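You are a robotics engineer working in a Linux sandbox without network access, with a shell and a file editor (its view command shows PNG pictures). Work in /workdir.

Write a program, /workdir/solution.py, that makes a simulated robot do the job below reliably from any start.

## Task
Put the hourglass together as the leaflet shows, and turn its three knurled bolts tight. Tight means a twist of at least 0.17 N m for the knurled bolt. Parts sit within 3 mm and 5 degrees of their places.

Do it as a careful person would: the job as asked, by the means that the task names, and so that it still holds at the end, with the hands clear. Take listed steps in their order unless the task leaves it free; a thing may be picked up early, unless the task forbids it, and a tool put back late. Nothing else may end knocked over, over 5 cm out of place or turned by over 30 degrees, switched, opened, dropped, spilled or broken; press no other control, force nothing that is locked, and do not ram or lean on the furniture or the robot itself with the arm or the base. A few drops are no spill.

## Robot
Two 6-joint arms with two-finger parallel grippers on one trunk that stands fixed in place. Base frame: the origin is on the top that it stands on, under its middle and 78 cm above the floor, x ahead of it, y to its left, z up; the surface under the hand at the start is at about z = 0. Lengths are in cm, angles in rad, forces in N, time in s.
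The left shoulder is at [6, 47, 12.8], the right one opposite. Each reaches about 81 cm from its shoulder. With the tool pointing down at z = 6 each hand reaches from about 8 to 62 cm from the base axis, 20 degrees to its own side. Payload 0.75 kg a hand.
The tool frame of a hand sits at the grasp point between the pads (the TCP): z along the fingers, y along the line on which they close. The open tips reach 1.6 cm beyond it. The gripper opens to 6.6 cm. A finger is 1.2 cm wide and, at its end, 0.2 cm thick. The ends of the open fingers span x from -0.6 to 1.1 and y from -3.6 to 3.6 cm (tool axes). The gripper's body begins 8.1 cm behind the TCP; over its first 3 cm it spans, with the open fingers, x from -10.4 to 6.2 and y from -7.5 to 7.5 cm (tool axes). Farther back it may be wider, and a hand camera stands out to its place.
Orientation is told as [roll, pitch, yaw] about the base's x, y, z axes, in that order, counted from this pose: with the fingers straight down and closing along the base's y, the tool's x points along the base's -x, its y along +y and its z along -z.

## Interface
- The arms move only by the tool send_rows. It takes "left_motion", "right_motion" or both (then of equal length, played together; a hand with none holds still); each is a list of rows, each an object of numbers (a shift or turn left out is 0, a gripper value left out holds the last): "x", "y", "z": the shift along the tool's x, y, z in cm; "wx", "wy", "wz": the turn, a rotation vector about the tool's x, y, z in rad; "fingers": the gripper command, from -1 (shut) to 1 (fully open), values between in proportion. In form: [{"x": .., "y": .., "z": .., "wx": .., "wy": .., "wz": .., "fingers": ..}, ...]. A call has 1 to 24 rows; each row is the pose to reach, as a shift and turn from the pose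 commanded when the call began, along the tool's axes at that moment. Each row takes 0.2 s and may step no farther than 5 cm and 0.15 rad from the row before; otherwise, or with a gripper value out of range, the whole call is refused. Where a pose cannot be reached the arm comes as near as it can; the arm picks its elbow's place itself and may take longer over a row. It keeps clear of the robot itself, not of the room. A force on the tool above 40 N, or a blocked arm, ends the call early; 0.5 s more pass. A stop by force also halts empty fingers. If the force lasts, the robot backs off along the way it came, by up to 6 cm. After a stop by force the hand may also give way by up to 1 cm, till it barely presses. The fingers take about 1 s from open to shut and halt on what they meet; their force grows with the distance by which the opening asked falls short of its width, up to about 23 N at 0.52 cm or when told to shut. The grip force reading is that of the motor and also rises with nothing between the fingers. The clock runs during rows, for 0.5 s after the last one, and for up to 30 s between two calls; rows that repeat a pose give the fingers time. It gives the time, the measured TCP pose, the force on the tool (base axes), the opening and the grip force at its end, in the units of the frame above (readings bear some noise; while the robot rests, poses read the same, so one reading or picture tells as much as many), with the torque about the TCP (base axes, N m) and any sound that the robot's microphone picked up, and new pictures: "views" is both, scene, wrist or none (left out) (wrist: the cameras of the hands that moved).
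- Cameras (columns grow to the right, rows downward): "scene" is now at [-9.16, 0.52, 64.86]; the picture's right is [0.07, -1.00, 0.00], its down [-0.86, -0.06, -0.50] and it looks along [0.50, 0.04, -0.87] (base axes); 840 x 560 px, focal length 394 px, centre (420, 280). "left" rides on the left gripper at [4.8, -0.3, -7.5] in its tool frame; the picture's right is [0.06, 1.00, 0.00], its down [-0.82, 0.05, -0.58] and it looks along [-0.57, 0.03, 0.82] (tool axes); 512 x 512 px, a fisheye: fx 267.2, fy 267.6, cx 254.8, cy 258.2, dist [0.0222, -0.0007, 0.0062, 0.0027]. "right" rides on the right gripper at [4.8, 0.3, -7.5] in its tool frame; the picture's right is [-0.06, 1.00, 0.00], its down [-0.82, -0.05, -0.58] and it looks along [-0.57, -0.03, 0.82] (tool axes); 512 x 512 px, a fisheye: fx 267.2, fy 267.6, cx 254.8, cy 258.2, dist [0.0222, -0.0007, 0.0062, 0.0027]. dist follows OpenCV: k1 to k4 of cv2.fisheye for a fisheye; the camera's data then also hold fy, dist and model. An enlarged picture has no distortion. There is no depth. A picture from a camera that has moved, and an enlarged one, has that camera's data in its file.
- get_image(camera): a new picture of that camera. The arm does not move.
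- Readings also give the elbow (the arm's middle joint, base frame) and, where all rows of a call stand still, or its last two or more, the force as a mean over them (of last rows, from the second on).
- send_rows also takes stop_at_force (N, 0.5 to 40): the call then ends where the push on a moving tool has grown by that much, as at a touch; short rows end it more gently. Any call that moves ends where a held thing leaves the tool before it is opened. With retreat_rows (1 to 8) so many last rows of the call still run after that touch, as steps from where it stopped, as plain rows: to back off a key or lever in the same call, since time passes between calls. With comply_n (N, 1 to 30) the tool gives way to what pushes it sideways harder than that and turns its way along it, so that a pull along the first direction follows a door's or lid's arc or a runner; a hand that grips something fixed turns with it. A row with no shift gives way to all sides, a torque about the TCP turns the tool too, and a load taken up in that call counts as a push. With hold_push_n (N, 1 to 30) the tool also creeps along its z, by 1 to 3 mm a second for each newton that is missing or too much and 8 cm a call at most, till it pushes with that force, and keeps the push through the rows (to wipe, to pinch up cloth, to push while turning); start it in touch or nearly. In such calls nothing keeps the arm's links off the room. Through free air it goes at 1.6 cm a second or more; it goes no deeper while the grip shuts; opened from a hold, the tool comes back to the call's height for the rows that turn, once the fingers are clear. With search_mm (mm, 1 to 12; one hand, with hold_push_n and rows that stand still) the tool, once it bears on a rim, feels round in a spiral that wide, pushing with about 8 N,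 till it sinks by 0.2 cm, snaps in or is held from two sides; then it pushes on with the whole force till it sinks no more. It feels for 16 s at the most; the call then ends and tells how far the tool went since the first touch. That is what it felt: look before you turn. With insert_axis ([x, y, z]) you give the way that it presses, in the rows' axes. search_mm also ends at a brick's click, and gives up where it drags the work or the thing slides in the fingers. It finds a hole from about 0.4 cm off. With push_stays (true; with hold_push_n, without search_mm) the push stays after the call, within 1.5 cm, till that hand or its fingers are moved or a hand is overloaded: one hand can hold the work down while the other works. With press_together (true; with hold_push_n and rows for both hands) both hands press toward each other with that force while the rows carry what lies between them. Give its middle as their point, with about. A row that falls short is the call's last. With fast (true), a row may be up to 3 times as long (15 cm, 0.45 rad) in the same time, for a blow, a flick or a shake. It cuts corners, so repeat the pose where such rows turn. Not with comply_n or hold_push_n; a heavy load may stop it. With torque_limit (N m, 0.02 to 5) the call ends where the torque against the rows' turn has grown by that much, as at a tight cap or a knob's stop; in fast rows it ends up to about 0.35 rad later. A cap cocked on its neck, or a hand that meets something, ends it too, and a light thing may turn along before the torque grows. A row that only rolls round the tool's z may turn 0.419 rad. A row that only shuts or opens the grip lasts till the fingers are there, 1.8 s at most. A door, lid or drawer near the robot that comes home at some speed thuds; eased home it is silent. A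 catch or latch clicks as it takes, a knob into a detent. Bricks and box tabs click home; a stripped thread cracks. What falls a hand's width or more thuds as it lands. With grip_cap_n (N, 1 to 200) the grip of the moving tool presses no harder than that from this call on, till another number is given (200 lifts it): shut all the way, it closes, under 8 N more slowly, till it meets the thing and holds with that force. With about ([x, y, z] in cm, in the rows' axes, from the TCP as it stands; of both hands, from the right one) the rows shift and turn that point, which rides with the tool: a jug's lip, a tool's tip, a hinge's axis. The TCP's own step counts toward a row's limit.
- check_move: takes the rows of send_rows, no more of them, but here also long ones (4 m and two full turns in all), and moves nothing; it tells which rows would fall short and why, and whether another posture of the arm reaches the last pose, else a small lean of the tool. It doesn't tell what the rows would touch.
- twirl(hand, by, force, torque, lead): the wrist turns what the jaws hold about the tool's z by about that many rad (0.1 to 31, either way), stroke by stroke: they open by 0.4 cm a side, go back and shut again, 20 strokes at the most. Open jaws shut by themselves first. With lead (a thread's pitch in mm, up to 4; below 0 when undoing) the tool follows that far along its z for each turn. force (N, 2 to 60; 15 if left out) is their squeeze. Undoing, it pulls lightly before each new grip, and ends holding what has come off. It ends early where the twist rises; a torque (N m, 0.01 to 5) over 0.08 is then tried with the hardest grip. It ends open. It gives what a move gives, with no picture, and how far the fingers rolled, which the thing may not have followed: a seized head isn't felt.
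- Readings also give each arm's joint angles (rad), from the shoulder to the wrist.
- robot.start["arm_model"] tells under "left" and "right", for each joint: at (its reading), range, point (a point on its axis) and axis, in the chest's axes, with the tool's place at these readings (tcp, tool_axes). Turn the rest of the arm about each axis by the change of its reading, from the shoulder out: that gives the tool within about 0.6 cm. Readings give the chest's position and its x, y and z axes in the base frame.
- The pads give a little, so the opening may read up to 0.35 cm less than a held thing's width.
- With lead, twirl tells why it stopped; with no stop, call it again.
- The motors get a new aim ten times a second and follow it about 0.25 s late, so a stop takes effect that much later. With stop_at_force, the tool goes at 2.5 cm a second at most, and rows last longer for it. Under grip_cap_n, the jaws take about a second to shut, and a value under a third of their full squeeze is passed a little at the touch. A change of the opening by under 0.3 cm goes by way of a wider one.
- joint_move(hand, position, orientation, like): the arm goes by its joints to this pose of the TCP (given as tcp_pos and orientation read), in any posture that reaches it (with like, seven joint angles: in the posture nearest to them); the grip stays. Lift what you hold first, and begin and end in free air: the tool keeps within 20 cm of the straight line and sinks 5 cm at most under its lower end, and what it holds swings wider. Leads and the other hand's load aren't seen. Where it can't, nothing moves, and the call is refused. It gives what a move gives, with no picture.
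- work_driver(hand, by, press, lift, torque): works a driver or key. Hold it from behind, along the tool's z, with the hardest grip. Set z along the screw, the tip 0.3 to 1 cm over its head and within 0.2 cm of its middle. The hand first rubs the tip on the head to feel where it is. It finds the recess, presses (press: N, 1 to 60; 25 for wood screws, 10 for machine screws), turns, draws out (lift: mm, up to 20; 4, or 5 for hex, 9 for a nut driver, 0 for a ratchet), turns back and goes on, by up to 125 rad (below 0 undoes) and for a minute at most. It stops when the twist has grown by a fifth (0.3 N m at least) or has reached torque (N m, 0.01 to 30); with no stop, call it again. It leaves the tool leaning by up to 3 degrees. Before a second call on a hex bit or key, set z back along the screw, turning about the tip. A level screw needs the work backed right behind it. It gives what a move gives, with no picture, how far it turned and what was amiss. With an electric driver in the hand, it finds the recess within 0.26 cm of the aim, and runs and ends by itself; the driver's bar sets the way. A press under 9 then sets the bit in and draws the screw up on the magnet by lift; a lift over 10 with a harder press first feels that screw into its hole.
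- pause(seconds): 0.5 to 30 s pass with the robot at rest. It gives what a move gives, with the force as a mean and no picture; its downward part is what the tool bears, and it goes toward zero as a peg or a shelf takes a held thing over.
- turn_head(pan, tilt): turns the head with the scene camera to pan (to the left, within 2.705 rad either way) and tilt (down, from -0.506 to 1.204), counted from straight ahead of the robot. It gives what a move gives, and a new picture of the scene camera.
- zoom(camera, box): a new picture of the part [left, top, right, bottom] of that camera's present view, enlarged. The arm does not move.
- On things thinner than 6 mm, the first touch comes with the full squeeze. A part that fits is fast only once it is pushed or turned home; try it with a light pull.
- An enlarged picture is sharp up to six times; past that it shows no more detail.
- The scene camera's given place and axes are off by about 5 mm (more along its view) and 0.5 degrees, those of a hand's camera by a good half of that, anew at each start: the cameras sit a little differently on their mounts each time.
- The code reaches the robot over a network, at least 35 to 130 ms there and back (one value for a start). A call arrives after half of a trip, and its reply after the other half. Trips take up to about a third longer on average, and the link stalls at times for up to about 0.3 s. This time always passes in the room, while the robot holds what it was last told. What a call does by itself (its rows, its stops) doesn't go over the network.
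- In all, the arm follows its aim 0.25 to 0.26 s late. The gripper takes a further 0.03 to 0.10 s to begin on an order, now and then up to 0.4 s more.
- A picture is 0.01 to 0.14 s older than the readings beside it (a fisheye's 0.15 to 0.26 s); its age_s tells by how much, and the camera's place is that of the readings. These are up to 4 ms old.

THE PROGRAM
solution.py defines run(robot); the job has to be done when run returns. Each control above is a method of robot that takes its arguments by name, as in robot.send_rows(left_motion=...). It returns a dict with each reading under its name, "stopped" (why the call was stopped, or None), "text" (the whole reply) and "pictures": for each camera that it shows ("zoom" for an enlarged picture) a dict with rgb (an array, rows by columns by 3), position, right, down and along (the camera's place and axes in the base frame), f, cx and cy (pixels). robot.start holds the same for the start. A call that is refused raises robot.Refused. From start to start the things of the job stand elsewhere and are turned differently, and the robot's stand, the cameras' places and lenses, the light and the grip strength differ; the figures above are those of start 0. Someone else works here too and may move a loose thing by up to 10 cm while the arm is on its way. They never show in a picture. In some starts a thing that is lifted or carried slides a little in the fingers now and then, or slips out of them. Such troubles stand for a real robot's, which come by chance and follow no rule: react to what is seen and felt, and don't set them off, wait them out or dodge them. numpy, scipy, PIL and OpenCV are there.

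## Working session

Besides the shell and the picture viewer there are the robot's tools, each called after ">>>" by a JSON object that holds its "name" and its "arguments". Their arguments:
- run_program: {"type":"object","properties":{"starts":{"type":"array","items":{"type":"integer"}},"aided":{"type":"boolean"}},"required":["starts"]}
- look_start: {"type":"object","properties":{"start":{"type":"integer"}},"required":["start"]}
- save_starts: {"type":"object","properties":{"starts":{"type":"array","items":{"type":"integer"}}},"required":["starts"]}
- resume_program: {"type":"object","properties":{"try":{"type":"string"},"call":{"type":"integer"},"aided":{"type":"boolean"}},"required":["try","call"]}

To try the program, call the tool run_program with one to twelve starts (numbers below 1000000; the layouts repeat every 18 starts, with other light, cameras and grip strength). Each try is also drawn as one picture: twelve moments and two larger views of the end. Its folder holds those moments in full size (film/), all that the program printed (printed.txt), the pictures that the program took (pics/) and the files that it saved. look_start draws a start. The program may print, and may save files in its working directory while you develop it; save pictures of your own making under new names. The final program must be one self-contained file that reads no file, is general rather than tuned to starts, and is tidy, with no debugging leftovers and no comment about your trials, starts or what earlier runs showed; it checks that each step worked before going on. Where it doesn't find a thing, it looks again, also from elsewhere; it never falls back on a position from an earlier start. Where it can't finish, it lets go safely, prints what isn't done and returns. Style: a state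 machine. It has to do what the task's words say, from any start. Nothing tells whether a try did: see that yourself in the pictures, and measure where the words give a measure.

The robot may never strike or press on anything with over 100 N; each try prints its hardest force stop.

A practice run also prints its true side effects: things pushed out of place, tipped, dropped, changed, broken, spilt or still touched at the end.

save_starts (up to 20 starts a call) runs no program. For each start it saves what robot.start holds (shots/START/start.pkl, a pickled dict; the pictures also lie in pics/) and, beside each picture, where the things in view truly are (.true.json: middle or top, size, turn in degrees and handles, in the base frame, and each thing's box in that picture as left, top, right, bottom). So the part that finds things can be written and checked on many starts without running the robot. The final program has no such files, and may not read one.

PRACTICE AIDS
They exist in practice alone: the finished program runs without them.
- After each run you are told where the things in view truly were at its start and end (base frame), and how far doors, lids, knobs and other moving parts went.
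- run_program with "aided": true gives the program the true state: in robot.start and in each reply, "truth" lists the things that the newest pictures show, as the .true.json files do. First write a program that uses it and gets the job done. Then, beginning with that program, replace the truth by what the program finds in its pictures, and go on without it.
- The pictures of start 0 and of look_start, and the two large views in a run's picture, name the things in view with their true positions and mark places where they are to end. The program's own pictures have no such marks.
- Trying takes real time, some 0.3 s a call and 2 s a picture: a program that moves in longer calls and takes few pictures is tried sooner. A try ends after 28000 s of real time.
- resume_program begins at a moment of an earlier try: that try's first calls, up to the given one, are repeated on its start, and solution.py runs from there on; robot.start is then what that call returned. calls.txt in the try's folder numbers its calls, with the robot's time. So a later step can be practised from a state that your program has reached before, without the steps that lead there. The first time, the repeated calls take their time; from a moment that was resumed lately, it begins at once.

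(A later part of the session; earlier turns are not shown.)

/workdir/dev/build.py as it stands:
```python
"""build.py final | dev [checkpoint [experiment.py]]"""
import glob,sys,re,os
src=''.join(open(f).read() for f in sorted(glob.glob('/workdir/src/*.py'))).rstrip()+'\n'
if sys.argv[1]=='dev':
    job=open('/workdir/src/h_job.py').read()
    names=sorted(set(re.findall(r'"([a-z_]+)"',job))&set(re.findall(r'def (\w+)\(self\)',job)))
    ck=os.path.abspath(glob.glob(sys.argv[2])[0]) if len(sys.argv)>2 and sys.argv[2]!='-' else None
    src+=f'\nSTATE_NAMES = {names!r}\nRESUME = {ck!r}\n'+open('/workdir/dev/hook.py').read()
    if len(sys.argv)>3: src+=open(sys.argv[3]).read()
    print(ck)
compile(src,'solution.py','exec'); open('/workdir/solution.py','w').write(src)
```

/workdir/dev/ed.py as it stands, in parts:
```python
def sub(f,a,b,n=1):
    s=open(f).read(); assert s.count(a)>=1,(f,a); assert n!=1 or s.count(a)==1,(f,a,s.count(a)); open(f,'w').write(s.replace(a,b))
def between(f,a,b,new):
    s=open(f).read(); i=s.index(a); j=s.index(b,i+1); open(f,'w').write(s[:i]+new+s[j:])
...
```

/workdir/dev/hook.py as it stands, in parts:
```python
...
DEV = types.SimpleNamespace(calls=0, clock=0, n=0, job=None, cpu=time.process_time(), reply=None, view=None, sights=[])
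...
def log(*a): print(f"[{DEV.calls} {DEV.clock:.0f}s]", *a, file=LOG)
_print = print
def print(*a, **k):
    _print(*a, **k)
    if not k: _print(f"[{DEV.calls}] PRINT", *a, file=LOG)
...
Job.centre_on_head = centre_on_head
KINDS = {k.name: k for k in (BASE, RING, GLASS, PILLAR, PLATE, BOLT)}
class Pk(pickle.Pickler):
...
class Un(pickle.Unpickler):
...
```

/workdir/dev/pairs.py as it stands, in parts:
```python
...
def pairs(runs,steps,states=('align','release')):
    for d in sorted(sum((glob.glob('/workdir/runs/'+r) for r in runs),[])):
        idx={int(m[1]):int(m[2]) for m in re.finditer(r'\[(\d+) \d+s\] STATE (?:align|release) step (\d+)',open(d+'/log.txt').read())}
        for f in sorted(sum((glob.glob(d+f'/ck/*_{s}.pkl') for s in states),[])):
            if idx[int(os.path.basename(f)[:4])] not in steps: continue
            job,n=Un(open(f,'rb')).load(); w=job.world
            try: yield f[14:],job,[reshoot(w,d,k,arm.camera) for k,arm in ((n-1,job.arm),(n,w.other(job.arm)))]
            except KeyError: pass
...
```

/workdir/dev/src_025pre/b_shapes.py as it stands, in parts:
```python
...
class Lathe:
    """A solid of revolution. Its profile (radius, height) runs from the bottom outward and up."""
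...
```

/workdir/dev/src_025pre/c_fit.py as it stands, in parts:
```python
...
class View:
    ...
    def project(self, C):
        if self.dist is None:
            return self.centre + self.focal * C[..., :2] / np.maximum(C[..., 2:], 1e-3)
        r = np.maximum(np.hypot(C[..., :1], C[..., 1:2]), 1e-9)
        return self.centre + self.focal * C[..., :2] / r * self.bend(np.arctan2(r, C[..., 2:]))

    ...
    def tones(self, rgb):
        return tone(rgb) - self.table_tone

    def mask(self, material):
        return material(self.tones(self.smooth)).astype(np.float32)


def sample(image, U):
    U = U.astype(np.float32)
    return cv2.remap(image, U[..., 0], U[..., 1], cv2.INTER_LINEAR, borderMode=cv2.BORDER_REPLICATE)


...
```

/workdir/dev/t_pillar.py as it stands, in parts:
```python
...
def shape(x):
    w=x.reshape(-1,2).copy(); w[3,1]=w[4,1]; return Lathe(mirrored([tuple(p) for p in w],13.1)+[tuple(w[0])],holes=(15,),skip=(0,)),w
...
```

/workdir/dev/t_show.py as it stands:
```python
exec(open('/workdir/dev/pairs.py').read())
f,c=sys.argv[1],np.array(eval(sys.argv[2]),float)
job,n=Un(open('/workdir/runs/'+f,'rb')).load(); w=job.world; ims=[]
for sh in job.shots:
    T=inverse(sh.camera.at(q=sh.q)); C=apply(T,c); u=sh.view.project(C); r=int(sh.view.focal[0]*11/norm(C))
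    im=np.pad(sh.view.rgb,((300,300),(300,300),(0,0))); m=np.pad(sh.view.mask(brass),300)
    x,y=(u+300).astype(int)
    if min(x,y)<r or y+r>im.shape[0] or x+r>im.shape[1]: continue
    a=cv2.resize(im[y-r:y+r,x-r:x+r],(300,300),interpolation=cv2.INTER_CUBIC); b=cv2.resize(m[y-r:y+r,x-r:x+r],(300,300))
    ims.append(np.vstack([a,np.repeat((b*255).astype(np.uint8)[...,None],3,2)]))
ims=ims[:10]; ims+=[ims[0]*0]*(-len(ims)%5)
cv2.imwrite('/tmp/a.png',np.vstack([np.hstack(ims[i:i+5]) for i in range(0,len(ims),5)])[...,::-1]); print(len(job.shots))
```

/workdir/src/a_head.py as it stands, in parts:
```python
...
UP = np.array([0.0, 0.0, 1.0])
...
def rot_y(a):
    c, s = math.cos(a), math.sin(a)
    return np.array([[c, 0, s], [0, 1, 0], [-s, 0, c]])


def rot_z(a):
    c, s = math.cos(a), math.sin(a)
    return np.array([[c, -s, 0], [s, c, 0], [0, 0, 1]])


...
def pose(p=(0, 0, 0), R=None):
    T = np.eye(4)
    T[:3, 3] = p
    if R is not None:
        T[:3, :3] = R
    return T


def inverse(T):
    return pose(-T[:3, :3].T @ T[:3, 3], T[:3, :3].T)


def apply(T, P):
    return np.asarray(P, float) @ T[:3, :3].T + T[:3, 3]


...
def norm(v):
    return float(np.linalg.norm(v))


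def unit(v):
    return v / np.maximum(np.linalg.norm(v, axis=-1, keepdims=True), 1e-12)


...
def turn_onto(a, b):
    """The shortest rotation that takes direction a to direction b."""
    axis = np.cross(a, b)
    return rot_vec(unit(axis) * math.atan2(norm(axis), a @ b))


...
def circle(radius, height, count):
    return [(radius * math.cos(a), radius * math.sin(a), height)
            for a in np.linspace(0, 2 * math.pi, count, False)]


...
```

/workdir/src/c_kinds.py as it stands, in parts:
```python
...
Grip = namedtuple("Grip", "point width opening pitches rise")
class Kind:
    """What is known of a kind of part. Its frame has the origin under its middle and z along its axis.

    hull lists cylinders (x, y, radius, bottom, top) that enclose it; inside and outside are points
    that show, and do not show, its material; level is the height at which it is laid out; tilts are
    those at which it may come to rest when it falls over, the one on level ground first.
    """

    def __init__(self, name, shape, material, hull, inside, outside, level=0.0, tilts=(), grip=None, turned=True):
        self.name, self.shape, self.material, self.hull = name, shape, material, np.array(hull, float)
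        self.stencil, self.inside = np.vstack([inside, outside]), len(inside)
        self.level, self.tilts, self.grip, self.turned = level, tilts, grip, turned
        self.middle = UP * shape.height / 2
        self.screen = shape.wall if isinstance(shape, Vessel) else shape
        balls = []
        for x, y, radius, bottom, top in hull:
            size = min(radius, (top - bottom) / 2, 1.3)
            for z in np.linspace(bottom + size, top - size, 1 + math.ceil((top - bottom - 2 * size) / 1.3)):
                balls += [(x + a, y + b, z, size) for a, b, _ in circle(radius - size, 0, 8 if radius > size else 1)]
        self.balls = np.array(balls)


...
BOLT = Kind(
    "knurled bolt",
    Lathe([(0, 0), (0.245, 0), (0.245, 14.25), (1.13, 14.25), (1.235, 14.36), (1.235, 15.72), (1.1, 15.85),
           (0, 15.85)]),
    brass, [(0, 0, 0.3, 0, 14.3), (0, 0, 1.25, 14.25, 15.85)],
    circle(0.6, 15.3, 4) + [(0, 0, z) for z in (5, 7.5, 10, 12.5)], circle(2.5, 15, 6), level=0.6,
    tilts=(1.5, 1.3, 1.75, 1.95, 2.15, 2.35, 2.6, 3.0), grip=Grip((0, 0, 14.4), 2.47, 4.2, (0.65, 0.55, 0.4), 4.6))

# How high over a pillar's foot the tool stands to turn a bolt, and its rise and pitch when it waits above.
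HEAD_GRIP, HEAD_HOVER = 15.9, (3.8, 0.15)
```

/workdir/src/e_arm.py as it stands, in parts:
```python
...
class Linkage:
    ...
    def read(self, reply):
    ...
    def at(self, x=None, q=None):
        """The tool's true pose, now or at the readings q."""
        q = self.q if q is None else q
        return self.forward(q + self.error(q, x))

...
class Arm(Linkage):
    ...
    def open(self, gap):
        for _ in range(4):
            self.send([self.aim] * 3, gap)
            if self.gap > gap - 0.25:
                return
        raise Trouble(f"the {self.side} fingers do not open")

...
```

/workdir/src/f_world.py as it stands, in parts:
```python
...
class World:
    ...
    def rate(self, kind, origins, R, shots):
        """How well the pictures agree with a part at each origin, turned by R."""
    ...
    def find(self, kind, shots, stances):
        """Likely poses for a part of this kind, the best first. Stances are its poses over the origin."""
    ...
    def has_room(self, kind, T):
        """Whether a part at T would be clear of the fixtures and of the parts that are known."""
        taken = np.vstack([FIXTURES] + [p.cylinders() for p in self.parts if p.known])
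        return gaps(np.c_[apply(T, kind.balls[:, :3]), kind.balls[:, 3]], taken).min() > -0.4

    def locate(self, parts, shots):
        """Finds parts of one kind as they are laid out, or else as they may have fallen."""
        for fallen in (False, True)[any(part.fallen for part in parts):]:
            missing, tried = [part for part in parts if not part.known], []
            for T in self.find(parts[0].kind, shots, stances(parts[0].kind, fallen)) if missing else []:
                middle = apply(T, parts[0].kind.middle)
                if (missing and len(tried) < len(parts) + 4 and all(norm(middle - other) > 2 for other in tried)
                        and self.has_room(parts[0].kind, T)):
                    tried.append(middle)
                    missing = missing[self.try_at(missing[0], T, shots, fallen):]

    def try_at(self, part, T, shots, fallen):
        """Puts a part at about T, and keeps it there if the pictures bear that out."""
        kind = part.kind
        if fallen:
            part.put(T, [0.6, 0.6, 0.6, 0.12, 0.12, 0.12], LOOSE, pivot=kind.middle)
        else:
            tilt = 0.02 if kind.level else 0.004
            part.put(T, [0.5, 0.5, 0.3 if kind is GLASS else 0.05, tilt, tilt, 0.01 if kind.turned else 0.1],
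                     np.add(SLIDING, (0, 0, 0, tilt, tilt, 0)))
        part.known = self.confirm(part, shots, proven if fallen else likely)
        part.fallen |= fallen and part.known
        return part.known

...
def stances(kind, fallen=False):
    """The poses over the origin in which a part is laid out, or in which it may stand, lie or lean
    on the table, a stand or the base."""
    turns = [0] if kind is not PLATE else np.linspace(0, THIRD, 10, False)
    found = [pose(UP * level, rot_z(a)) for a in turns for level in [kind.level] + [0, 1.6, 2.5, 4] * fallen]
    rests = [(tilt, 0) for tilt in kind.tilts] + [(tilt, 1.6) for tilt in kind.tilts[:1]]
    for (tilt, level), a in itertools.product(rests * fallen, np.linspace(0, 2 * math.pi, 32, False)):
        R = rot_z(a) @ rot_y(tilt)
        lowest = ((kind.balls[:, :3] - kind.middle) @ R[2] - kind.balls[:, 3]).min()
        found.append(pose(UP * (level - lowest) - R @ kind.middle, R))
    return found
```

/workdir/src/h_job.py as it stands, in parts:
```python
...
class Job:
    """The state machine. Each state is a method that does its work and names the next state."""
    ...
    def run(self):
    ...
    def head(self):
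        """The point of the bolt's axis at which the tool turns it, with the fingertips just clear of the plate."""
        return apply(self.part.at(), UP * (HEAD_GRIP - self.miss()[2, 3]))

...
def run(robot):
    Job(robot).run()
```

View /tmp/a.png

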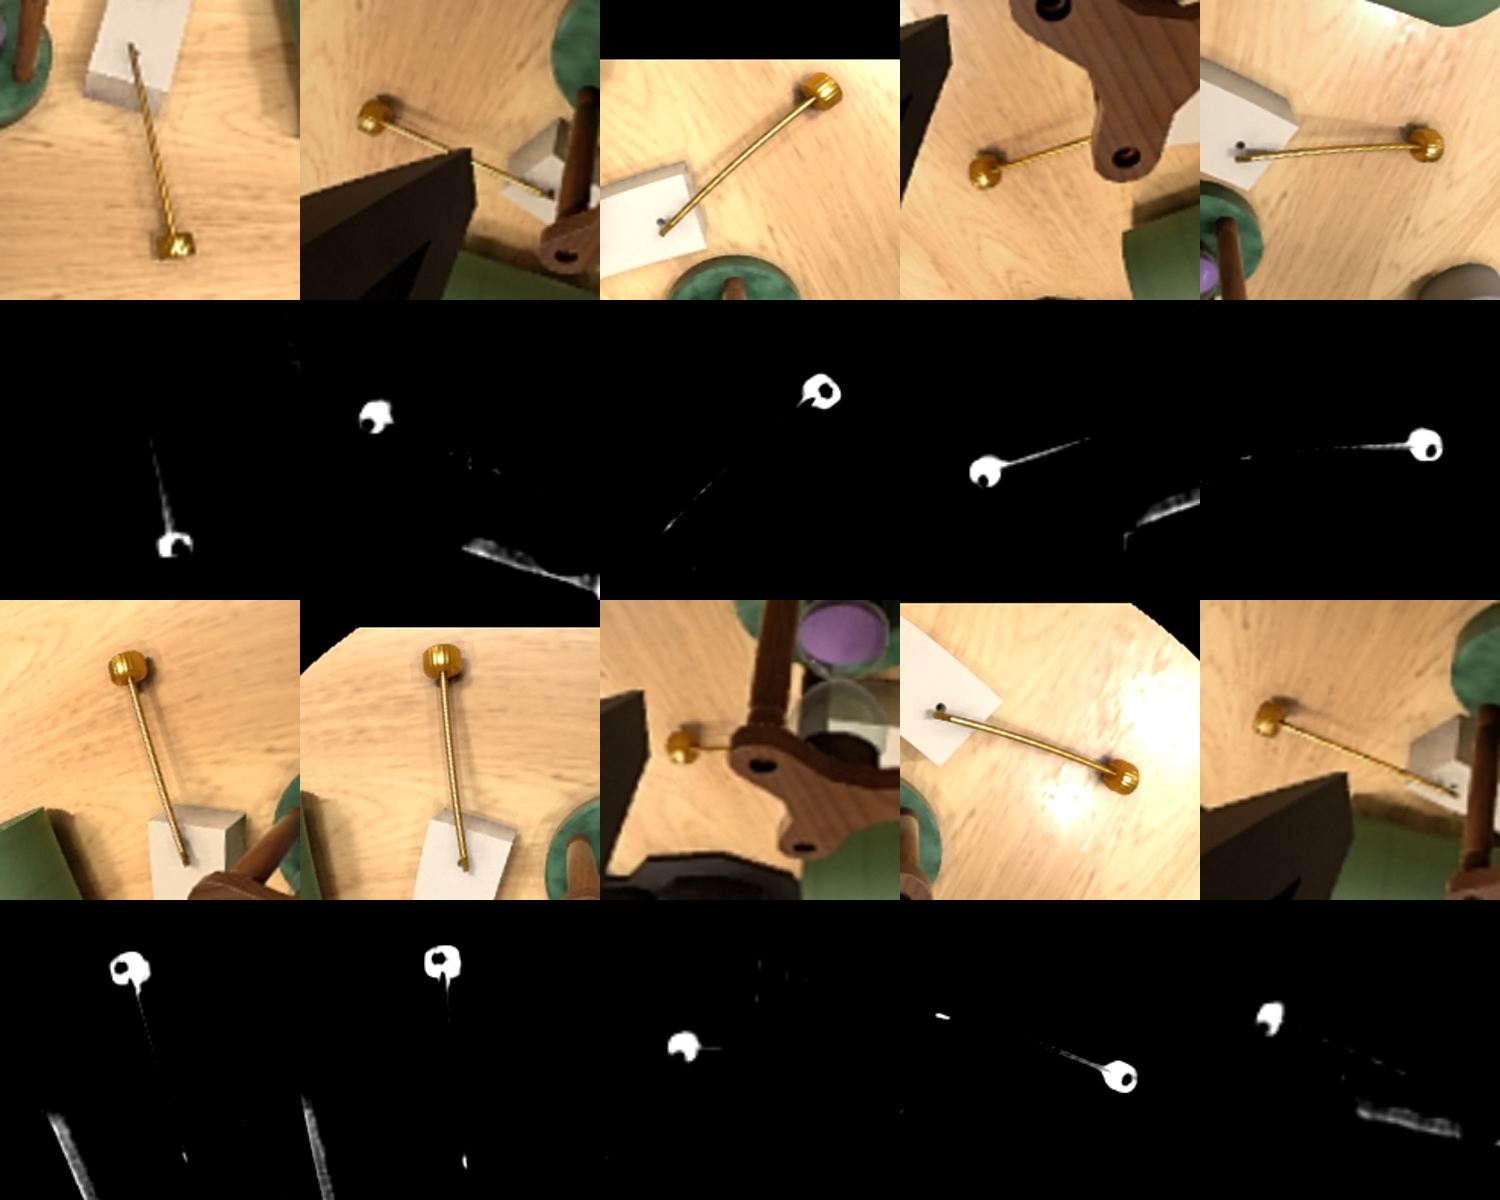

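```bash
cd /workdir; cp -r src dev/src_027; cat dev/ed.py; cat > /tmp/e.py <<'E'
exec(open('/workdir/dev/ed.py').read())
sub(C,'''        return material(self.tones(self.smooth)).astype(np.float32)
''','''        return material(self.tones(self.smooth)).astype(np.float32)

    def thin_lines(self):
        """How much each pixel looks like part of a thin line that has less blue than its surroundings."""
        depth = cv2.morphologyEx(np.log(self.smooth[..., 2] + 10), cv2.MORPH_BLACKHAT, np.ones((9, 9), np.uint8))
        return cv2.GaussianBlur(np.minimum(depth, 0.5) * self.clear, (0, 0), 1.5)
''')
sub(K,'''    that show, and do not show, its material; level is the height at which it is laid out; tilts are
    those at which it may come to rest when it falls over, the one on level ground first.
    """

    def __init__(self, name, shape, material, hull, inside, outside, level=0.0, tilts=(), grip=None, turned=True):
''','''    that show, and do not show, its material; level is the height at which it is laid out. After a fall
    it may stand at one of the heights in landings, or lie at one of the tilts, the one on level ground first.
    """

    def __init__(self, name, shape, material, hull, inside, outside, level=0.0, landings=(0, 1.6, 2.5, 4), tilts=(),
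                 grip=None, turned=True):
''')
sub(K,'''        self.level, self.tilts, self.grip, self.turned = level, tilts, grip, turned
''','''        self.level, self.landings, self.tilts, self.grip, self.turned = level, landings, tilts, grip, turned
''')
sub(K,'''    tilts=(1.5, 1.3, 1.75, 1.95, 2.15, 2.35, 2.6, 3.0), grip=Grip((0, 0, 14.4), 2.47, 4.2, (0.65, 0.55, 0.4), 4.6))
''','''    grip=Grip((0, 0, 14.4), 2.47, 4.2, (0.65, 0.55, 0.4), 4.6))
BOLT_HEAD = Kind(
    "bolt head", Lathe([(0, 0), (1.235, 0), (1.235, 1.6), (0, 1.6)]), brass, [(0, 0, 1.25, 0, 1.6)],
    circle(0.6, 0.8, 6), circle(2.5, 0.8, 8), level=0.45, landings=np.arange(1.2, 16, 0.75))
''')
between(F,'    def locate(self','    def try_at','''    def follow_shank(self, head, shots):
        """The likeliest pose of a bolt whose head is at this point."""
        ways = unit(self.chance.standard_normal((20000, 3)))
        ways, level = ways[head[2] + 15 * ways[:, 2] > -0.3], BOLT.shape.height - BOLT_HEAD.middle[2]
        shanks = head + ways[:, None] * np.linspace(3, 14, 8)[:, None]
        score = sum(sample(shot.view.thin_lines(), shot.view.project(apply(inverse(shot.camera.at(q=shot.q)), shanks)))
                    for shot in shots).sum(1)
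        return pose(head, turn_onto(UP, -ways[score.argmax()])) @ pose(-level * UP)

    def locate(self, parts, shots):
        """Finds parts of one kind as they are laid out, or else as they may have fallen; a fallen bolt by its head."""
        for fallen in (False, True)[any(part.fallen for part in parts):]:
            missing, tried = [part for part in parts if not part.known], []
            if not missing:
                return
            kind = BOLT_HEAD if fallen and missing[0].kind is BOLT else missing[0].kind
            for T in self.find(kind, shots, stances(kind, fallen)):
                middle = apply(T, kind.middle)
                if (missing and len(tried) < len(parts) + 4 and all(norm(middle - other) > 2 for other in tried)
                        and self.has_room(kind, T)):
                    tried.append(middle)
                    T = self.follow_shank(middle, shots) if kind is BOLT_HEAD else T
                    missing = missing[self.try_at(missing[0], T, shots, fallen):]

''')
sub(F,'''for level in [kind.level] + [0, 1.6, 2.5, 4] * fallen]''','''for level in [kind.level] + list(kind.landings) * fallen]''')
E
python3 /tmp/e.py; sed -i 's/KINDS = {k.name: k for k in (BASE, RING, GLASS, PILLAR, PLATE, BOLT)}/KINDS = {k.name: k for k in (BASE, RING, GLASS, PILLAR, PLATE, BOLT)}/' dev/hook.py; export OMP_NUM_THREADS=1; (time python3 dev/t_find.py '026_start35/ck/0[4-7]*_survey.pkl' > /tmp/f1.txt 2>&1 &  python3 dev/t_find.py '026_start22/ck/0[4-7]*_survey.pkl' > /tmp/f2.txt 2>&1; wait); cat /tmp/f1.txt /tmp/f2.txt
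```

```text
def sub(f,a,b,n=1):
    s=open(f).read(); assert s.count(a)>=1,(f,a); assert n!=1 or s.count(a)==1,(f,a,s.count(a)); open(f,'w').write(s.replace(a,b))
def between(f,a,b,new):
    s=open(f).read(); i=s.index(a); j=s.index(b,i+1); open(f,'w').write(s[:i]+new+s[j:])
A,B,C,K,D,E,F,G,J=['/workdir/src/'+n+'.py' for n in 'a_head b_shapes c_fit c_kinds d_belief e_arm f_world g_plan h_job'.split()]
   try knurled bolt 2 [ 22.1 -15.    3. ] tilt 104 az -172 False
   try knurled bolt 2 [ 39.8 -18.3   7.2] tilt 19 az -10 False
   try knurled bolt 2 [ 58.6 -26.2   2.2] tilt 73 az 152 False
   try knurled bolt 2 [ 36.8 -17.5  13. ] tilt 134 az -25 False
   try knurled bolt 2 [ 60.7 -26.8   1.8] tilt 77 az 157 False
026_start35/ck/0433_survey.pkl 14s [('knurled bolt 1', array([ 35. , -16.6,   8.5]), 1), None, ('knurled bolt 3', array([ 40.7, -18.5,   8.6]), 1)]
   try knurled bolt 2 [ 22.3 -15.2   2.9] tilt 104 az -173 True
026_start35/ck/0564_survey.pkl 7s [('knurled bolt 2', array([ 21.9, -15.4,   3. ]), 104)]
   plan 6.1 ('right', 'pitch 1.15', array([ 0.63, -0.04, -0.77]), array([ 1.7 ,  0.24,  2.23, -0.82,  1.05, -1.09]))
   try knurled bolt 2 [ 22.2 -15.1   3. ] tilt 104 az -172 True
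026_start35/ck/0595_survey.pkl 8s [('knurled bolt 2', array([ 21.9, -15.3,   3. ]), 104)]
   plan 6.1 ('right', 'pitch 1.15', array([ 0.63, -0.03, -0.78]), array([ 1.7 ,  0.23,  2.24, -0.83,  1.03, -1.08]))
   try knurled bolt 2 [ 22.1 -15.1   3.1] tilt 105 az -173 False
   try knurled bolt 2 [ 22.7 -14.6   3.7] tilt 98 az -179 False
   try knurled bolt 2 [ 12.8 -13.8  10. ] tilt 29 az 157 False
026_start35/ck/0626_survey.pkl 12s [None]
   try knurled bolt 2 [ 22.2 -15.1   2.9] tilt 103 az -173 True
026_start35/ck/0657_survey.pkl 8s [('knurled bolt 2', array([ 21.9, -15.2,   2.8]), 104)]
   plan 6.1 ('right', 'pitch 1.15', array([ 0.63, -0.03, -0.78]), array([ 1.7 ,  0.24,  2.24, -0.83,  1.03, -1.08]))
   try knurled bolt 2 [ 22.1 -15.1   3.1] tilt 105 az -172 False
   try knurled bolt 2 [ 22.7 -14.5   3.7] tilt 98 az -178 False
   try knurled bolt 2 [ 16.3 -12.5  14.6] tilt 76 az -179 False
026_start35/ck/0688_survey.pkl 13s [None]
   try knurled bolt 2 [ 22.2 -15.1   2.9] tilt 104 az -173 True
026_start35/ck/0719_survey.pkl 8s [('knurled bolt 2', array([ 21.9, -15.3,   2.9]), 104)]
   plan 6.1 ('right', 'pitch 1.15', array([ 0.63, -0.04, -0.78]), array([ 1.7 ,  0.24,  2.23, -0.82,  1.04, -1.09]))
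   try knurled bolt 3 [ 17.9 -19.5   6.8] tilt 132 az -67 True
026_start22/ck/0468_survey.pkl 7s [('knurled bolt 2', array([ 21.1, -18.3,   8.5]), 1), ('knurled bolt 3', array([ 18.2, -19.8,   6.3]), 135)]
   plan 49.7 ('right', 'pitch 1.90', array([-0.45,  0.23, -0.86]), array([0.62, 0.13, 2.29, 0.6 , 1.05, 1.25]))
   try knurled bolt 3 [ 18.1 -19.6   6.8] tilt 132 az -64 True
026_start22/ck/0547_survey.pkl 8s [('knurled bolt 3', array([ 18.2, -19.8,   6.3]), 135)]
   plan 13.9 ('right', 'pitch 1.90', array([-0.31,  0.33, -0.89]), array([0.62, 0.02, 2.42, 0.68, 0.87, 1.26]))
   try knurled bolt 3 [ 17.  -19.6   8.4] tilt 27 az 163 False
   try knurled bolt 3 [ 18.3 -17.    6.8] tilt 36 az -141 False
   try knurled bolt 3 [ 16.4 -18.2  10. ] tilt 28 az 172 False
   try knurled bolt 3 [ 16.5 -13.2  12.1] tilt 105 az -97 False
   try knurled bolt 3 [ 16.2 -15.7  11. ] tilt 121 az -82 False
026_start22/ck/0570_survey.pkl 16s [None]
   try knurled bolt 3 [ 18.1 -19.5   6.7] tilt 132 az -66 True
026_start22/ck/0595_survey.pkl 7s [('knurled bolt 3', array([ 18.2, -19.8,   6.3]), 135)]
   plan 13.9 ('right', 'pitch 1.90', array([-0.49,  0.19, -0.85]), array([0.62, 0.17, 2.25, 0.58, 1.11, 1.24]))
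   try knurled bolt 3 [ 16.2 -20.5  10. ] tilt 29 az 146 False
   try knurled bolt 3 [ 17.3 -21.4   7.7] tilt 28 az 148 False
   try knurled bolt 3 [ 15.9 -28.3   7.4] tilt 79 az 86 False
   try knurled bolt 3 [ 15.4 -26.6   9. ] tilt 68 az 93 False
   try knurled bolt 3 [ 18.  -19.7   6.9] tilt 133 az -64 True
026_start22/ck/0623_survey.pkl 12s [('knurled bolt 3', array([ 18.1, -19.8,   6.5]), 135)]
   plan 13.8 ('right', 'pitch 1.90', array([-0.53,  0.17, -0.83]), array([0.63, 0.19, 2.21, 0.57, 1.16, 1.23]))
   try knurled bolt 3 [ 18.1 -19.6   6.8] tilt 132 az -66 True
026_start22/ck/0649_survey.pkl 8s [('knurled bolt 3', array([ 18.4, -20.3,   5.5]), 141)]
   plan inf None
   try knurled bolt 3 [ 17.1 -21.    7.8] tilt 30 az 140 False
   try knurled bolt 3 [ 18.3 -16.8   7.1] tilt 40 az -135 False
   try knurled bolt 3 [ 16.4 -19.2   9.9] tilt 27 az 164 False
   try knurled bolt 3 [ 16.3 -13.8  12. ] tilt 104 az -93 False
   try knurled bolt 3 [ 16.2 -15.4  11.2] tilt 123 az -82 False
026_start22/ck/0672_survey.pkl 15s [None]
real	1m12.081s
user	1m2.957s
sys	0m0.291s
```

```bash
cd /workdir; export OMP_NUM_THREADS=1; python3 dev/t_show.py 026_start22/ck/0570_survey.pkl '[18.1,-19.5,6.3]'; cat > /tmp/t.py <<'E'
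exec(open('/workdir/dev/pairs.py').read())
for f,mid,tilt,az in (('026_start35/ck/0433_survey.pkl',(21.9,-15.3,2.9),104,-173),('026_start35/ck/0626_survey.pkl',(21.9,-15.3,2.9),104,-173),('026_start22/ck/0570_survey.pkl',(18.2,-19.8,6.3),135,-65),('026_start22/ck/0649_survey.pkl',(18.2,-19.8,6.3),135,-65)):
    job,n=Un(open('/workdir/runs/'+f,'rb')).load(); w=job.world
    R=rot_z(math.radians(az))@rot_y(math.radians(tilt)); T=pose(mid-R@BOLT.middle,R); head=apply(T,UP*15.05)
    masked=[(s,s.view.mask(brass)) for s in job.shots]
    print(f,'head',head.round(1),w.rate(BOLT_HEAD,head[None]-(0,0,.8),np.eye(3),masked),[round(float(w.rate(BOLT_HEAD,head[None]-(0,0,.8),np.eye(3),[m])[0]),2) for m in masked])
    p=[p for p in w.parts if p.kind is BOLT and p.fallen and p not in job.fitted][0]
    log=lambda *a:_print('   ',*a); DEV.draw=True; os.system('rm -f /tmp/w/ov/*')
    print(w.try_at(p,T,job.shots,True),p.middle().round(1)); log=lambda *a:None
    if '0433' in f: os.system('cp -r /tmp/w/ov /tmp/ov1')
E
rm -rf /tmp/ov1; python3 /tmp/t.py; ls /tmp/ov1
```

```text
9
026_start35/ck/0433_survey.pkl head [ 15.  -16.1   1.2] [0.762] [0.48, 0.76, 0.56, 0.74, 0.59, 0.58, 0.44, 0.6, 0.6, 0.76, 0.48]
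      see r knurled bolt 2: True n 199 sup 0.46 sur 0.5 dbt 8.0 sw 0.3 off [0.25 0.05 0.02] [-0.032 -0.019  0.   ] (r0.46 | r0.46)
      see r knurled bolt 2: True n 198 sup 0.64 sur 1.1 dbt 1.2 sw 0.6 off [-0.16 -0.03  0.05] [-0.007  0.026  0.002] (r0.64 | r0.63)
      see r knurled bolt 2: False n 197 sup 0.41 sur 1.8 dbt 0.4 sw 0.1 off [-0.15 -0.03 -0.08] [-0.     0.004 -0.018] (r0.41 | r0.49)
      see r knurled bolt 2: True n 194 sup 0.85 sur 1.9 dbt 0.7 sw 0.2 off [-0.19 -0.01 -0.1 ] [ 0.001 -0.004  0.003] 
      see l knurled bolt 2: False n 197 sup 0.44 sur 1.0 dbt 1.4 sw -0.1 off [ 0.09 -0.03 -0.09] [-0.003 -0.001  0.013] (l0.44 | l0.38)
True [ 21.8 -15.4   2.9]
026_start35/ck/0626_survey.pkl head [ 15.  -16.1   1.2] [0.773] [0.5, 0.76, 0.59, 0.77, 0.58, 0.59, 0.44, 0.61, 0.62, 0.75, 0.52]
      see r knurled bolt 2: True n 199 sup 0.45 sur 0.4 dbt 8.0 sw 0.3 off [ 0.17  0.05 -0.04] [-0.033 -0.021  0.   ] (r0.45 | r0.44)
      see r knurled bolt 2: True n 198 sup 0.63 sur 1.1 dbt 1.2 sw 0.3 off [-0.18 -0.04  0.05] [-0.007  0.028  0.   ] (r0.63 | r0.64)
      see r knurled bolt 2: True n 197 sup 0.46 sur 0.9 dbt 0.4 sw 0.2 off [-0.06 -0.02 -0.04] [ 0.001 -0.    -0.009] (r0.46 | r0.48)
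      see r knurled bolt 2: True n 194 sup 0.85 sur 0.9 dbt 0.4 sw 0.2 off [-0.02 -0.   -0.03] [ 0.    -0.005  0.017] 
      see l knurled bolt 2: False n 197 sup 0.44 sur 1.1 dbt 1.4 sw -0.1 off [ 0.13 -0.04 -0.06] [-0.003 -0.001  0.009] (l0.44 | l0.37)
True [ 21.9 -15.3   3. ]
026_start22/ck/0570_survey.pkl head [ 20.3 -24.4   1.3] [0.292] [0.87, 0.0, 0.0, 0.0, 0.0, -0.01, 0.0, -0.01, 0.0]
      see r knurled bolt 3: True n 46 sup 1.00 sur 0.1 dbt 14.1 sw -0.1 off [ 0.02  0.03 -0.01] [-0.01   0.008  0.   ] 
      see r knurled bolt 3: hidden
      see r knurled bolt 3: True n 27 sup 0.74 sur 0.3 dbt 6.7 sw -0.3 off [-0.03 -0.01  0.07] [ 0.006 -0.017  0.001] (r0.74 | r0.74)
      see l knurled bolt 3: True n 199 sup 0.60 sur 0.8 dbt 2.3 sw -0.1 off [0.02 0.08 0.04] [ 0.004 -0.004  0.007] (l0.60 | l0.61)
      see l knurled bolt 3: True n 199 sup 0.47 sur 1.3 dbt 0.3 sw 0.2 off [-0.08 -0.05 -0.01] [-0.001  0.001 -0.004] (l0.47 | l0.54)
      see l knurled bolt 3: False n 200 sup 0.38 sur 0.6 dbt 0.7 sw 0.4 off [0.06 0.01 0.02] [0.001 0.    0.001] (l0.38 | l0.45)
True [ 18.2 -19.9   6.3]
026_start22/ck/0649_survey.pkl head [ 20.3 -24.4   1.3] [0.666] [0.87, 0.0, 0.0, 0.35, 0.77, 0.48, 0.77, 0.0, 0.55, 0.0, 0.68]
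      see r knurled bolt 3: True n 199 sup 0.89 sur 1.0 dbt 9.4 sw -0.4 off [-0.49  0.19  0.19] [ 0.02   0.054 -0.   ] 
      see r knurled bolt 3: True n 198 sup 0.91 sur 1.8 dbt 4.1 sw -0.2 off [ 0.24 -0.31 -0.12] [-0.046 -0.013 -0.001] JOLT (r0.61 | r0.91)
      see r knurled bolt 3: True n 179 sup 0.92 sur 2.2 dbt 2.5 sw -0.3 off [ 0.22  0.11 -0.07] [ 0.023 -0.044  0.073] 
      see r knurled bolt 3: True n 154 sup 0.94 sur 1.4 dbt 0.3 sw -0.2 off [-0.    0.03 -0.  ] [-0.001 -0.001 -0.033] 
      see r knurled bolt 3: True n 197 sup 0.89 sur 1.1 dbt 0.5 sw -0.2 off [-0.    0.03  0.  ] [ 0.002 -0.002  0.015] 
True [ 18.2 -19.7   6.4]
0000_left.jpg
0000_right.jpg
0000_right_1.jpg
0000_right_2.jpg
0000_right_3.jpg
```

View /tmp/a.png

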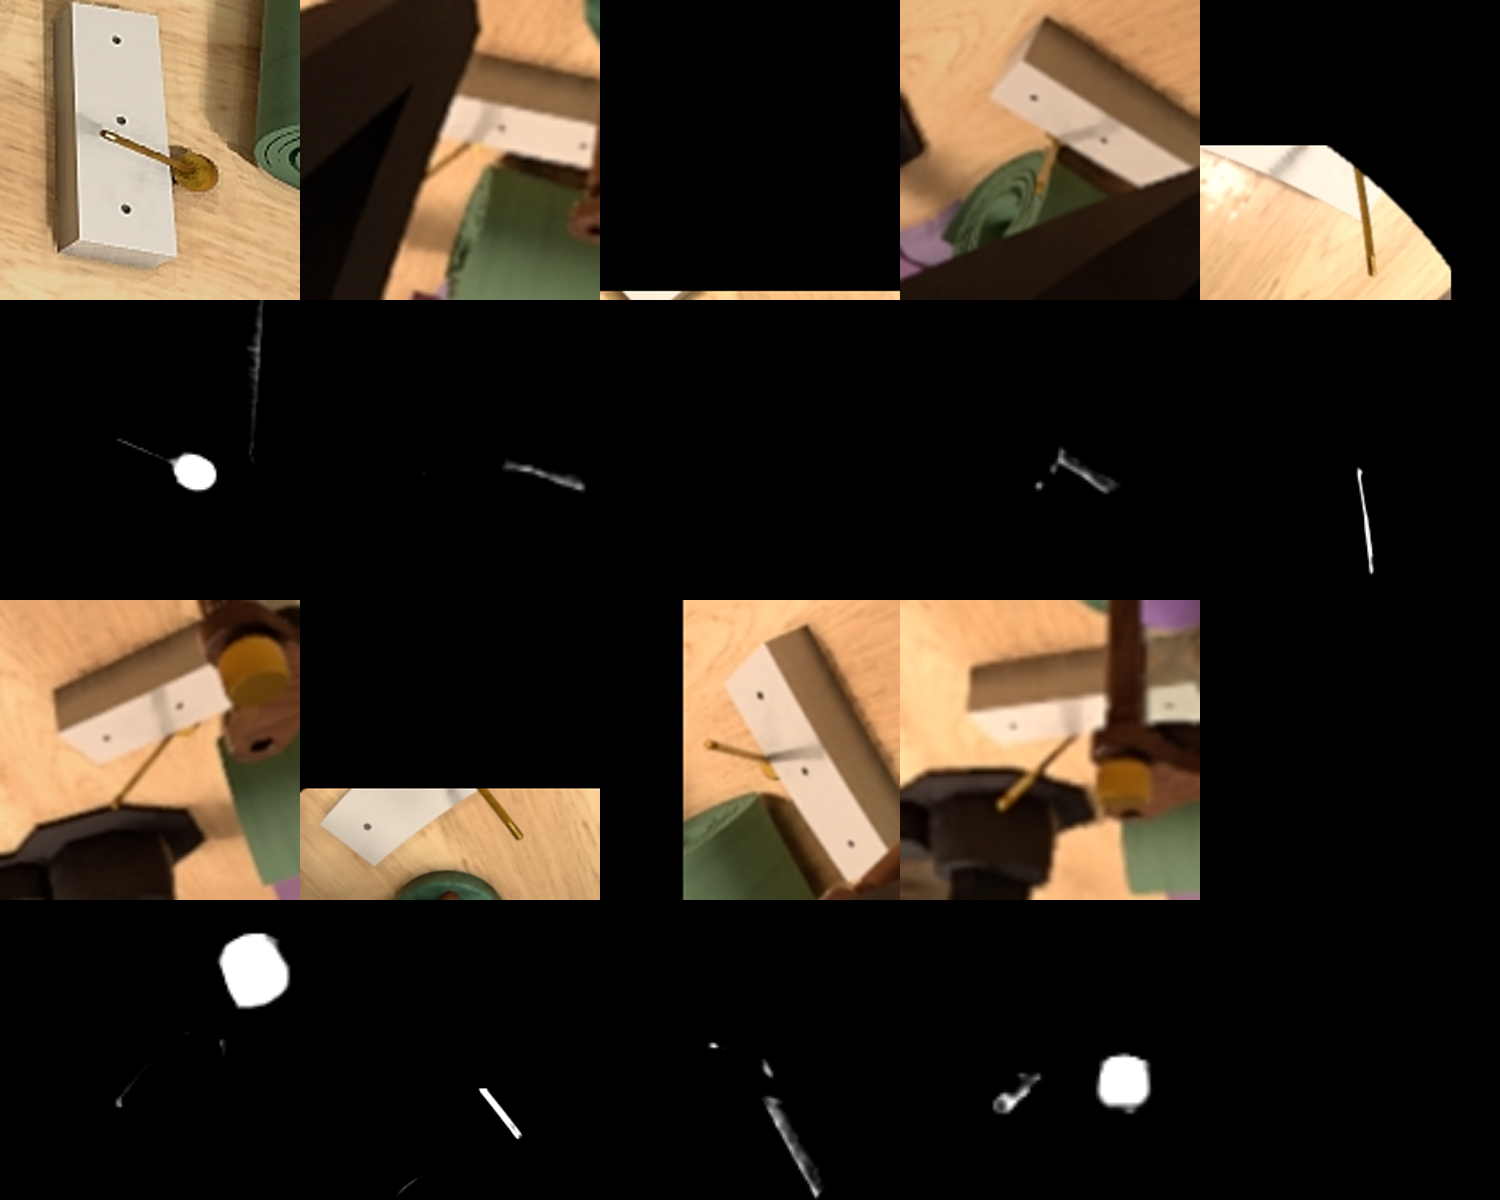

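```bash
cd /workdir; cat > dev/x_until.py <<'E'

def experiment(job):
    Job.choose_bolt = lambda self: None
    job.run()
E
python3 dev/build.py dev 'runs/026_start22/ck/0468_survey.pkl' dev/x_until.py
```

```text
/workdir/runs/026_start22/ck/0468_survey.pkl
```

>>> {"name": "resume_program", "arguments": {"try": "026_start22", "call": 468, "aided": true}}

```text
start 22: the program ran to its end; ended at 1383 s after 287 calls; force stops 0; side effects: none; picture: runs/028_start22/film.png
truly, at the start (base frame, cm): hourglass base middle [28.0, -2.4, 1.3], turned -93.0 degrees; dark cork ring middle [7.4, 13.1, 0.9], turned 78.0 degrees; dark cork ring middle [25.6, 32.8, 0.9], turned -46.0 degrees; sand glass middle [41.2, 35.2, 5.6], turned 1.0 degrees; walnut pillar middle [29.3, 23.1, 8.2], turned -128.0 degrees; walnut pillar middle [34.0, 19.5, 8.2], turned -128.0 degrees; walnut pillar middle [38.8, 15.8, 8.2], turned -128.0 degrees; three-armed top plate middle [43.3, -12.1, 0.6], turned 100.0 degrees; knurled bolt middle [15.1, -19.1, 8.5], turned -80.0 degrees; knurled bolt middle [21.0, -18.0, 8.5], turned -80.0 degrees; knurled bolt middle [26.9, -17.0, 8.5], turned -80.0 degrees; bolt block middle [20.9, -18.0, 2.0], turned -80.0 degrees; peg board middle [31.6, 16.3, 2.0], turned -128.0 degrees; rolled green yoga mat middle [52.5, -33.8, 6.1], its own corners [[83.0, -30.7, 5.6], [22.0, -30.7, 5.5], [22.0, -45.2, 6.1], [83.0, -45.2, 6.2]], 11% lying open; leaflet middle [66.7, 1.4, 13.3], turned -92.0 degrees
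truly, at the end (base frame, cm): hourglass base middle [28.0, -2.4, 1.3], turned -93.0 degrees; dark cork ring middle [28.0, -2.4, 2.6], turned 104.0 degrees; dark cork ring middle [28.1, -2.5, 13.3], turned 25.0 degrees; sand glass middle [28.1, -2.5, 8.0], turned -48.0 degrees; walnut pillar middle [32.6, -2.6, 8.4], turned 156.0 degrees; walnut pillar middle [25.5, -6.2, 8.4], turned -85.0 degrees; walnut pillar middle [25.9, 1.7, 8.4], turned -145.0 degrees; three-armed top plate middle [27.3, -3.4, 14.8], turned 147.0 degrees; knurled bolt middle [18.0, -19.5, 6.3], turned 121.0 degrees; knurled bolt middle [25.8, 1.7, 9.6], turned -70.0 degrees; knurled bolt middle [32.6, -2.7, 9.6], turned -51.0 degrees; bolt block middle [20.8, -18.0, 2.0], turned -80.0 degrees; rolled green yoga mat middle [52.5, -34.1, 6.2], its own corners [[83.0, -31.8, 4.1], [22.1, -31.1, 4.5], [22.0, -45.3, 5.9], [83.0, -45.6, 5.3]], 12% lying open; peg board middle [31.5, 16.1, 2.0], turned -128.0 degrees; flaxseed eye pillow middle [27.6, -57.5, 1.2]; cork yoga block middle [47.0, -60.0, 3.8], turned -2.0 degrees
setback at the bolt 3: the right arm did not get where it was sent
setback at the bolt 3: the right arm did not get where it was sent
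setback at the bolt 3: the right arm did not get where it was sent
setback at the bolt 3: the right arm did not get where it was sent
setback at the bolt 3: the right arm did not get where it was sent
setback at the bolt 3: the right arm did not get where it was sent
setback at the bolt 3: the right arm did not get where it was sent
not done: the bolt 3 is not in place; bolt 1 is not tight; bolt 2 is not tight; bolt 3 is not tight
calls 755 cpu 70 MB 192
```

```bash
cd /workdir; grep -vE "  see |inch" runs/028_start22/log.txt | cut -c1-220 | sed -n 1,200p | grep -A14 -E "STATE approach step 9" | head -70; ls runs/028_start22/film
```

```text
[514 806s] STATE approach step 9 cpu 26 right knurled bolt 3
[516 815s]   move l n=24 tip [27.49 35.52 25.73] err [-0.08  0.02  0.11] dq [ 3.  0. -4. -3.  7.  4.] F [-0.3  1.4 -2.8] gap 6.54 0.1
[518 824s]   move r n=20 tip [ 19.95 -24.09  14.41] err [-0.01  0.04 -0.08] dq [ 2.  1.  1. -1. -4.  2.] F [3.1 2.6 0.6] gap 4.16 0.1
[520 826s]   move r n=2 tip [ 20.22 -24.16  12.79] err [ 0.26 -0.01  0.13] dq [-5.  0. -6. -2.  1. -5.] F [0.4 1.2 1. ] gap 4.16 0.1
[523 832s]   NEWPOS rolled green yoga mat [ 52.3 -33.7   5.3] yaw None tilt None
[523 832s]   move r n=13 tip [ 20.45 -23.47   2.08] err [0.52 0.68 1.28] dq [ 11. -44. -12.  -3.   2.  51.] F [-3.   2.2 32.9] gap 4.17 0.4
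[523 832s] TROUBLE the right arm did not get where it was sent
[523] PRINT setback at the bolt 3: the right arm did not get where it was sent
[523 832s] STATE recover step 9 cpu 26 right knurled bolt 3
[524 833s]   open r -> 4.17 f 0.0 shift [-0.02 -0.02 -0.03]
[525 838s]   move r n=17 tip [ 20.1  -23.75   5.78] err [-0.32 -0.25 -0.27] dq [-2.  4. 10.  6.  2. -7.] F [ 1.9  0.7 -0.6] gap 4.16 0.0
[526 841s]   move r n=6 tip [ 19.93 -23.87   9.52] err [-0.17 -0.13 -0.26] dq [ 1.  2.  8.  1. -3. -0.] F [ 0.6  0.7 -1.5] gap 4.16 0.0
[528 847s]   move r n=19 tip [ 28.44 -36.48  25.62] err [0.03 0.07 0.08] dq [ 2. -2. -0. -0. -3.  1.] F [-0.8 -1.4 -1.3] gap 4.16 0.0
[528 847s] STATE find_base step 9 cpu 27 right knurled bolt 3
[530 847s] STATE tour step 9 cpu 27 right knurled bolt 3
--
[555 903s] STATE approach step 9 cpu 33 right knurled bolt 3
[556 913s]   move r n=17 tip [ 19.98 -24.16  14.43] err [0.03 0.02 0.01] dq [-0.  2. -2.  0.  1. -2.] F [1.  1.3 0.5] gap 4.18 0.1
[558 915s]   move r n=2 tip [ 20.   -24.16  12.7 ] err [0.08 0.01 0.04] dq [ 0. -0. -3. -3. -0.  0.] F [1.7 1.4 1.1] gap 4.18 0.0
[560 919s]   move r n=13 tip [ 20.66 -23.6    2.15] err [0.76 0.58 1.34] dq [  2. -43. -15.  -5.   6.  50.] F [-2.6  0.7 32.7] gap 4.2 1.5
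[560 919s] TROUBLE the right arm did not get where it was sent
[560] PRINT setback at the bolt 3: the right arm did not get where it was sent
[560 919s] STATE recover step 9 cpu 34 right knurled bolt 3
[561 920s]   open r -> 4.2 f 1.0 shift [-0.02 -0.01 -0.02]
[562 925s]   move r n=16 tip [ 20.51 -23.73   5.86] err [-0.13 -0.11 -0.27] dq [-2.  6.  5.  3. -2. -8.] F [ 0.   0.5 -0.5] gap 4.17 0.0
[563 929s]   move r n=9 tip [ 20.4  -23.79   9.69] err [-0.11 -0.06 -0.17] dq [-2.  4.  3.  5. -0. -2.] F [ 1.4  1.3 -1.1] gap 4.17 0.1
[565 935s]   move r n=20 tip [ 28.36 -36.5   25.44] err [-0.04  0.05 -0.11] dq [ 3. -2.  5. -0. -4.  1.] F [ 0.1 -0.6 -2.6] gap 4.17 0.0
[565 935s] STATE find_base step 9 cpu 34 right knurled bolt 3
[567 935s] STATE tour step 9 cpu 34 right knurled bolt 3
[568 938s]   move l n=8 tip [21.91 12.56 27.92] err [0.14 0.11 0.05] dq [-3. -4.  4. -3. -5. -3.] F [-1.   3.7 -2.2] gap 6.54 0.0
[570 942s]   move l n=12 tip [28.4   3.93 23.63] err [-0.07 -0.03  0.06] dq [ 2.  4. -8. -0.  8.  2.] F [-2.5  3.8 -2.3] gap 6.54 0.1
--
[592 991s] STATE approach step 9 cpu 41 right knurled bolt 3
[593 1001s]   move r n=18 tip [ 20.23 -24.04  14.59] err [0.17 0.04 0.15] dq [-0. -1. -6. -3. -0. -0.] F [0.9 0.1 0. ] gap 4.17 0.1
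[595 1004s]   move r n=3 tip [ 20.13 -24.    12.7 ] err [0.1  0.06 0.04] dq [-0.  2. -4. -0.  0. -2.] F [1.  0.  1.5] gap 4.17 0.1
[597 1008s]   move r n=13 tip [ 20.79 -23.37   2.17] err [0.77 0.69 1.38] dq [  5. -40. -18.  -6.   6.  23.] F [-5.1  1.6 32.2] gap 4.14 0.0
[597 1008s] TROUBLE the right arm did not get where it was sent
[597] PRINT setback at the bolt 3: the right arm did not get where it was sent
[597 1008s] STATE recover step 9 cpu 41 right knurled bolt 3
[598 1009s]   open r -> 4.14 f 0.0 shift [-0.02 -0.01 -0.03]
[600 1015s]   move r n=21 tip [ 20.7  -23.51   5.8 ] err [-0.07 -0.12 -0.35] dq [-3.  8.  5.  4. -4. -4.] F [ 1.5  0.3 -0.7] gap 4.2 0.1
[601 1018s]   move r n=6 tip [ 20.49 -23.66   9.44] err [-0.21 -0.15 -0.36] dq [ 1.  2. 11.  2. -7. -2.] F [ 0.5  0.4 -1.1] gap 4.2 0.1
[603 1025s]   move r n=20 tip [ 28.33 -36.52  25.48] err [-0.06  0.03 -0.07] dq [ 4. -3.  4. -2. -3.  1.] F [ 0.2 -0.3 -2.6] gap 4.2 0.1
[603 1025s] STATE find_base step 9 cpu 42 right knurled bolt 3
[605 1025s] STATE tour step 9 cpu 42 right knurled bolt 3
[606 1028s]   move l n=8 tip [21.58 12.59 27.87] err [-0.18  0.12 -0.  ] dq [ 5. -3.  3. -4.  4.  2.] F [-1.3  2.5 -1.8] gap 6.54 0.1
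[608 1032s]   move l n=12 tip [28.39  4.   23.45] err [-0.06  0.01 -0.11] dq [0. 1. 2. 2. 1. 6.] F [-0.5  1.9 -1.2] gap 6.54 0.1
--
[630 1081s] STATE approach step 9 cpu 48 right knurled bolt 3
[631 1091s]   move r n=17 tip [ 20.12 -24.07  14.48] err [0.19 0.11 0.03] dq [-0.  3. -6. -1. -3. -2.] F [0.4 0.6 1.6] gap 4.17 0.0
[633 1093s]   move r n=2 tip [ 19.99 -24.13  12.72] err [0.09 0.04 0.06] dq [-0.  1. -4. -1.  1. -5.] F [ 0.9 -0.5  1.2] gap 4.17 0.1
[635 1097s]   move r n=13 tip [ 20.67 -23.4    2.24] err [0.77 0.75 1.42] dq [  6. -47. -15.  -1.   1.  46.] F [-2.9  1.4 32.7] gap 4.22 0.6
[635 1097s] TROUBLE the right arm did not get where it was sent
[635] PRINT setback at the bolt 3: the right arm did not get where it was sent
[635 1097s] STATE recover step 9 cpu 48 right knurled bolt 3
[636 1098s]   open r -> 4.22 f 1.2 shift [-0.02 -0.01 -0.01]
[637 1103s]   move r n=15 tip [ 20.5  -23.56   5.9 ] err [-0.15 -0.15 -0.34] dq [-1.  6.  8.  2. -5.  1.] F [-0.4 -0.7 -2.3] gap 4.16 0.0
[638 1106s]   move r n=6 tip [ 20.38 -23.69   9.76] err [-0.13 -0.13 -0.14] dq [ 0.  0.  6.  0. -1. -6.] F [-0.8 -0.7 -1.3] gap 4.16 0.0
[640 1112s]   move r n=18 tip [ 28.37 -36.57  25.58] err [-0.02 -0.03  0.02] dq [-3. -4.  2.  3. -3. -4.] F [-1.  -0.1 -1. ] gap 4.16 0.1
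[640 1112s] STATE find_base step 9 cpu 49 right knurled bolt 3
[642 1112s] STATE tour step 9 cpu 49 right knurled bolt 3
[643 1115s]   move l n=8 tip [21.78 12.7  27.79] err [ 0.04  0.22 -0.08] dq [-4. -5.  7.  1.  0. -5.] F [-1.5  2.5 -2. ] gap 6.54 0.0
[645 1119s]   move l n=12 tip [28.44  3.96 23.64] err [-0.   -0.02  0.08] dq [ 0.  4. -8. -0.  7.  5.] F [-2.4  3.3 -1.7] gap 6.54 0.0
00_0s.png
01_53s.png
02_104s.png
03_188s.png
04_294s.png
05_458s.png
06_671s.png
07_792s.png
08_908s.png
09_1081s.png
10_1198s.png
11_1383s.png
```

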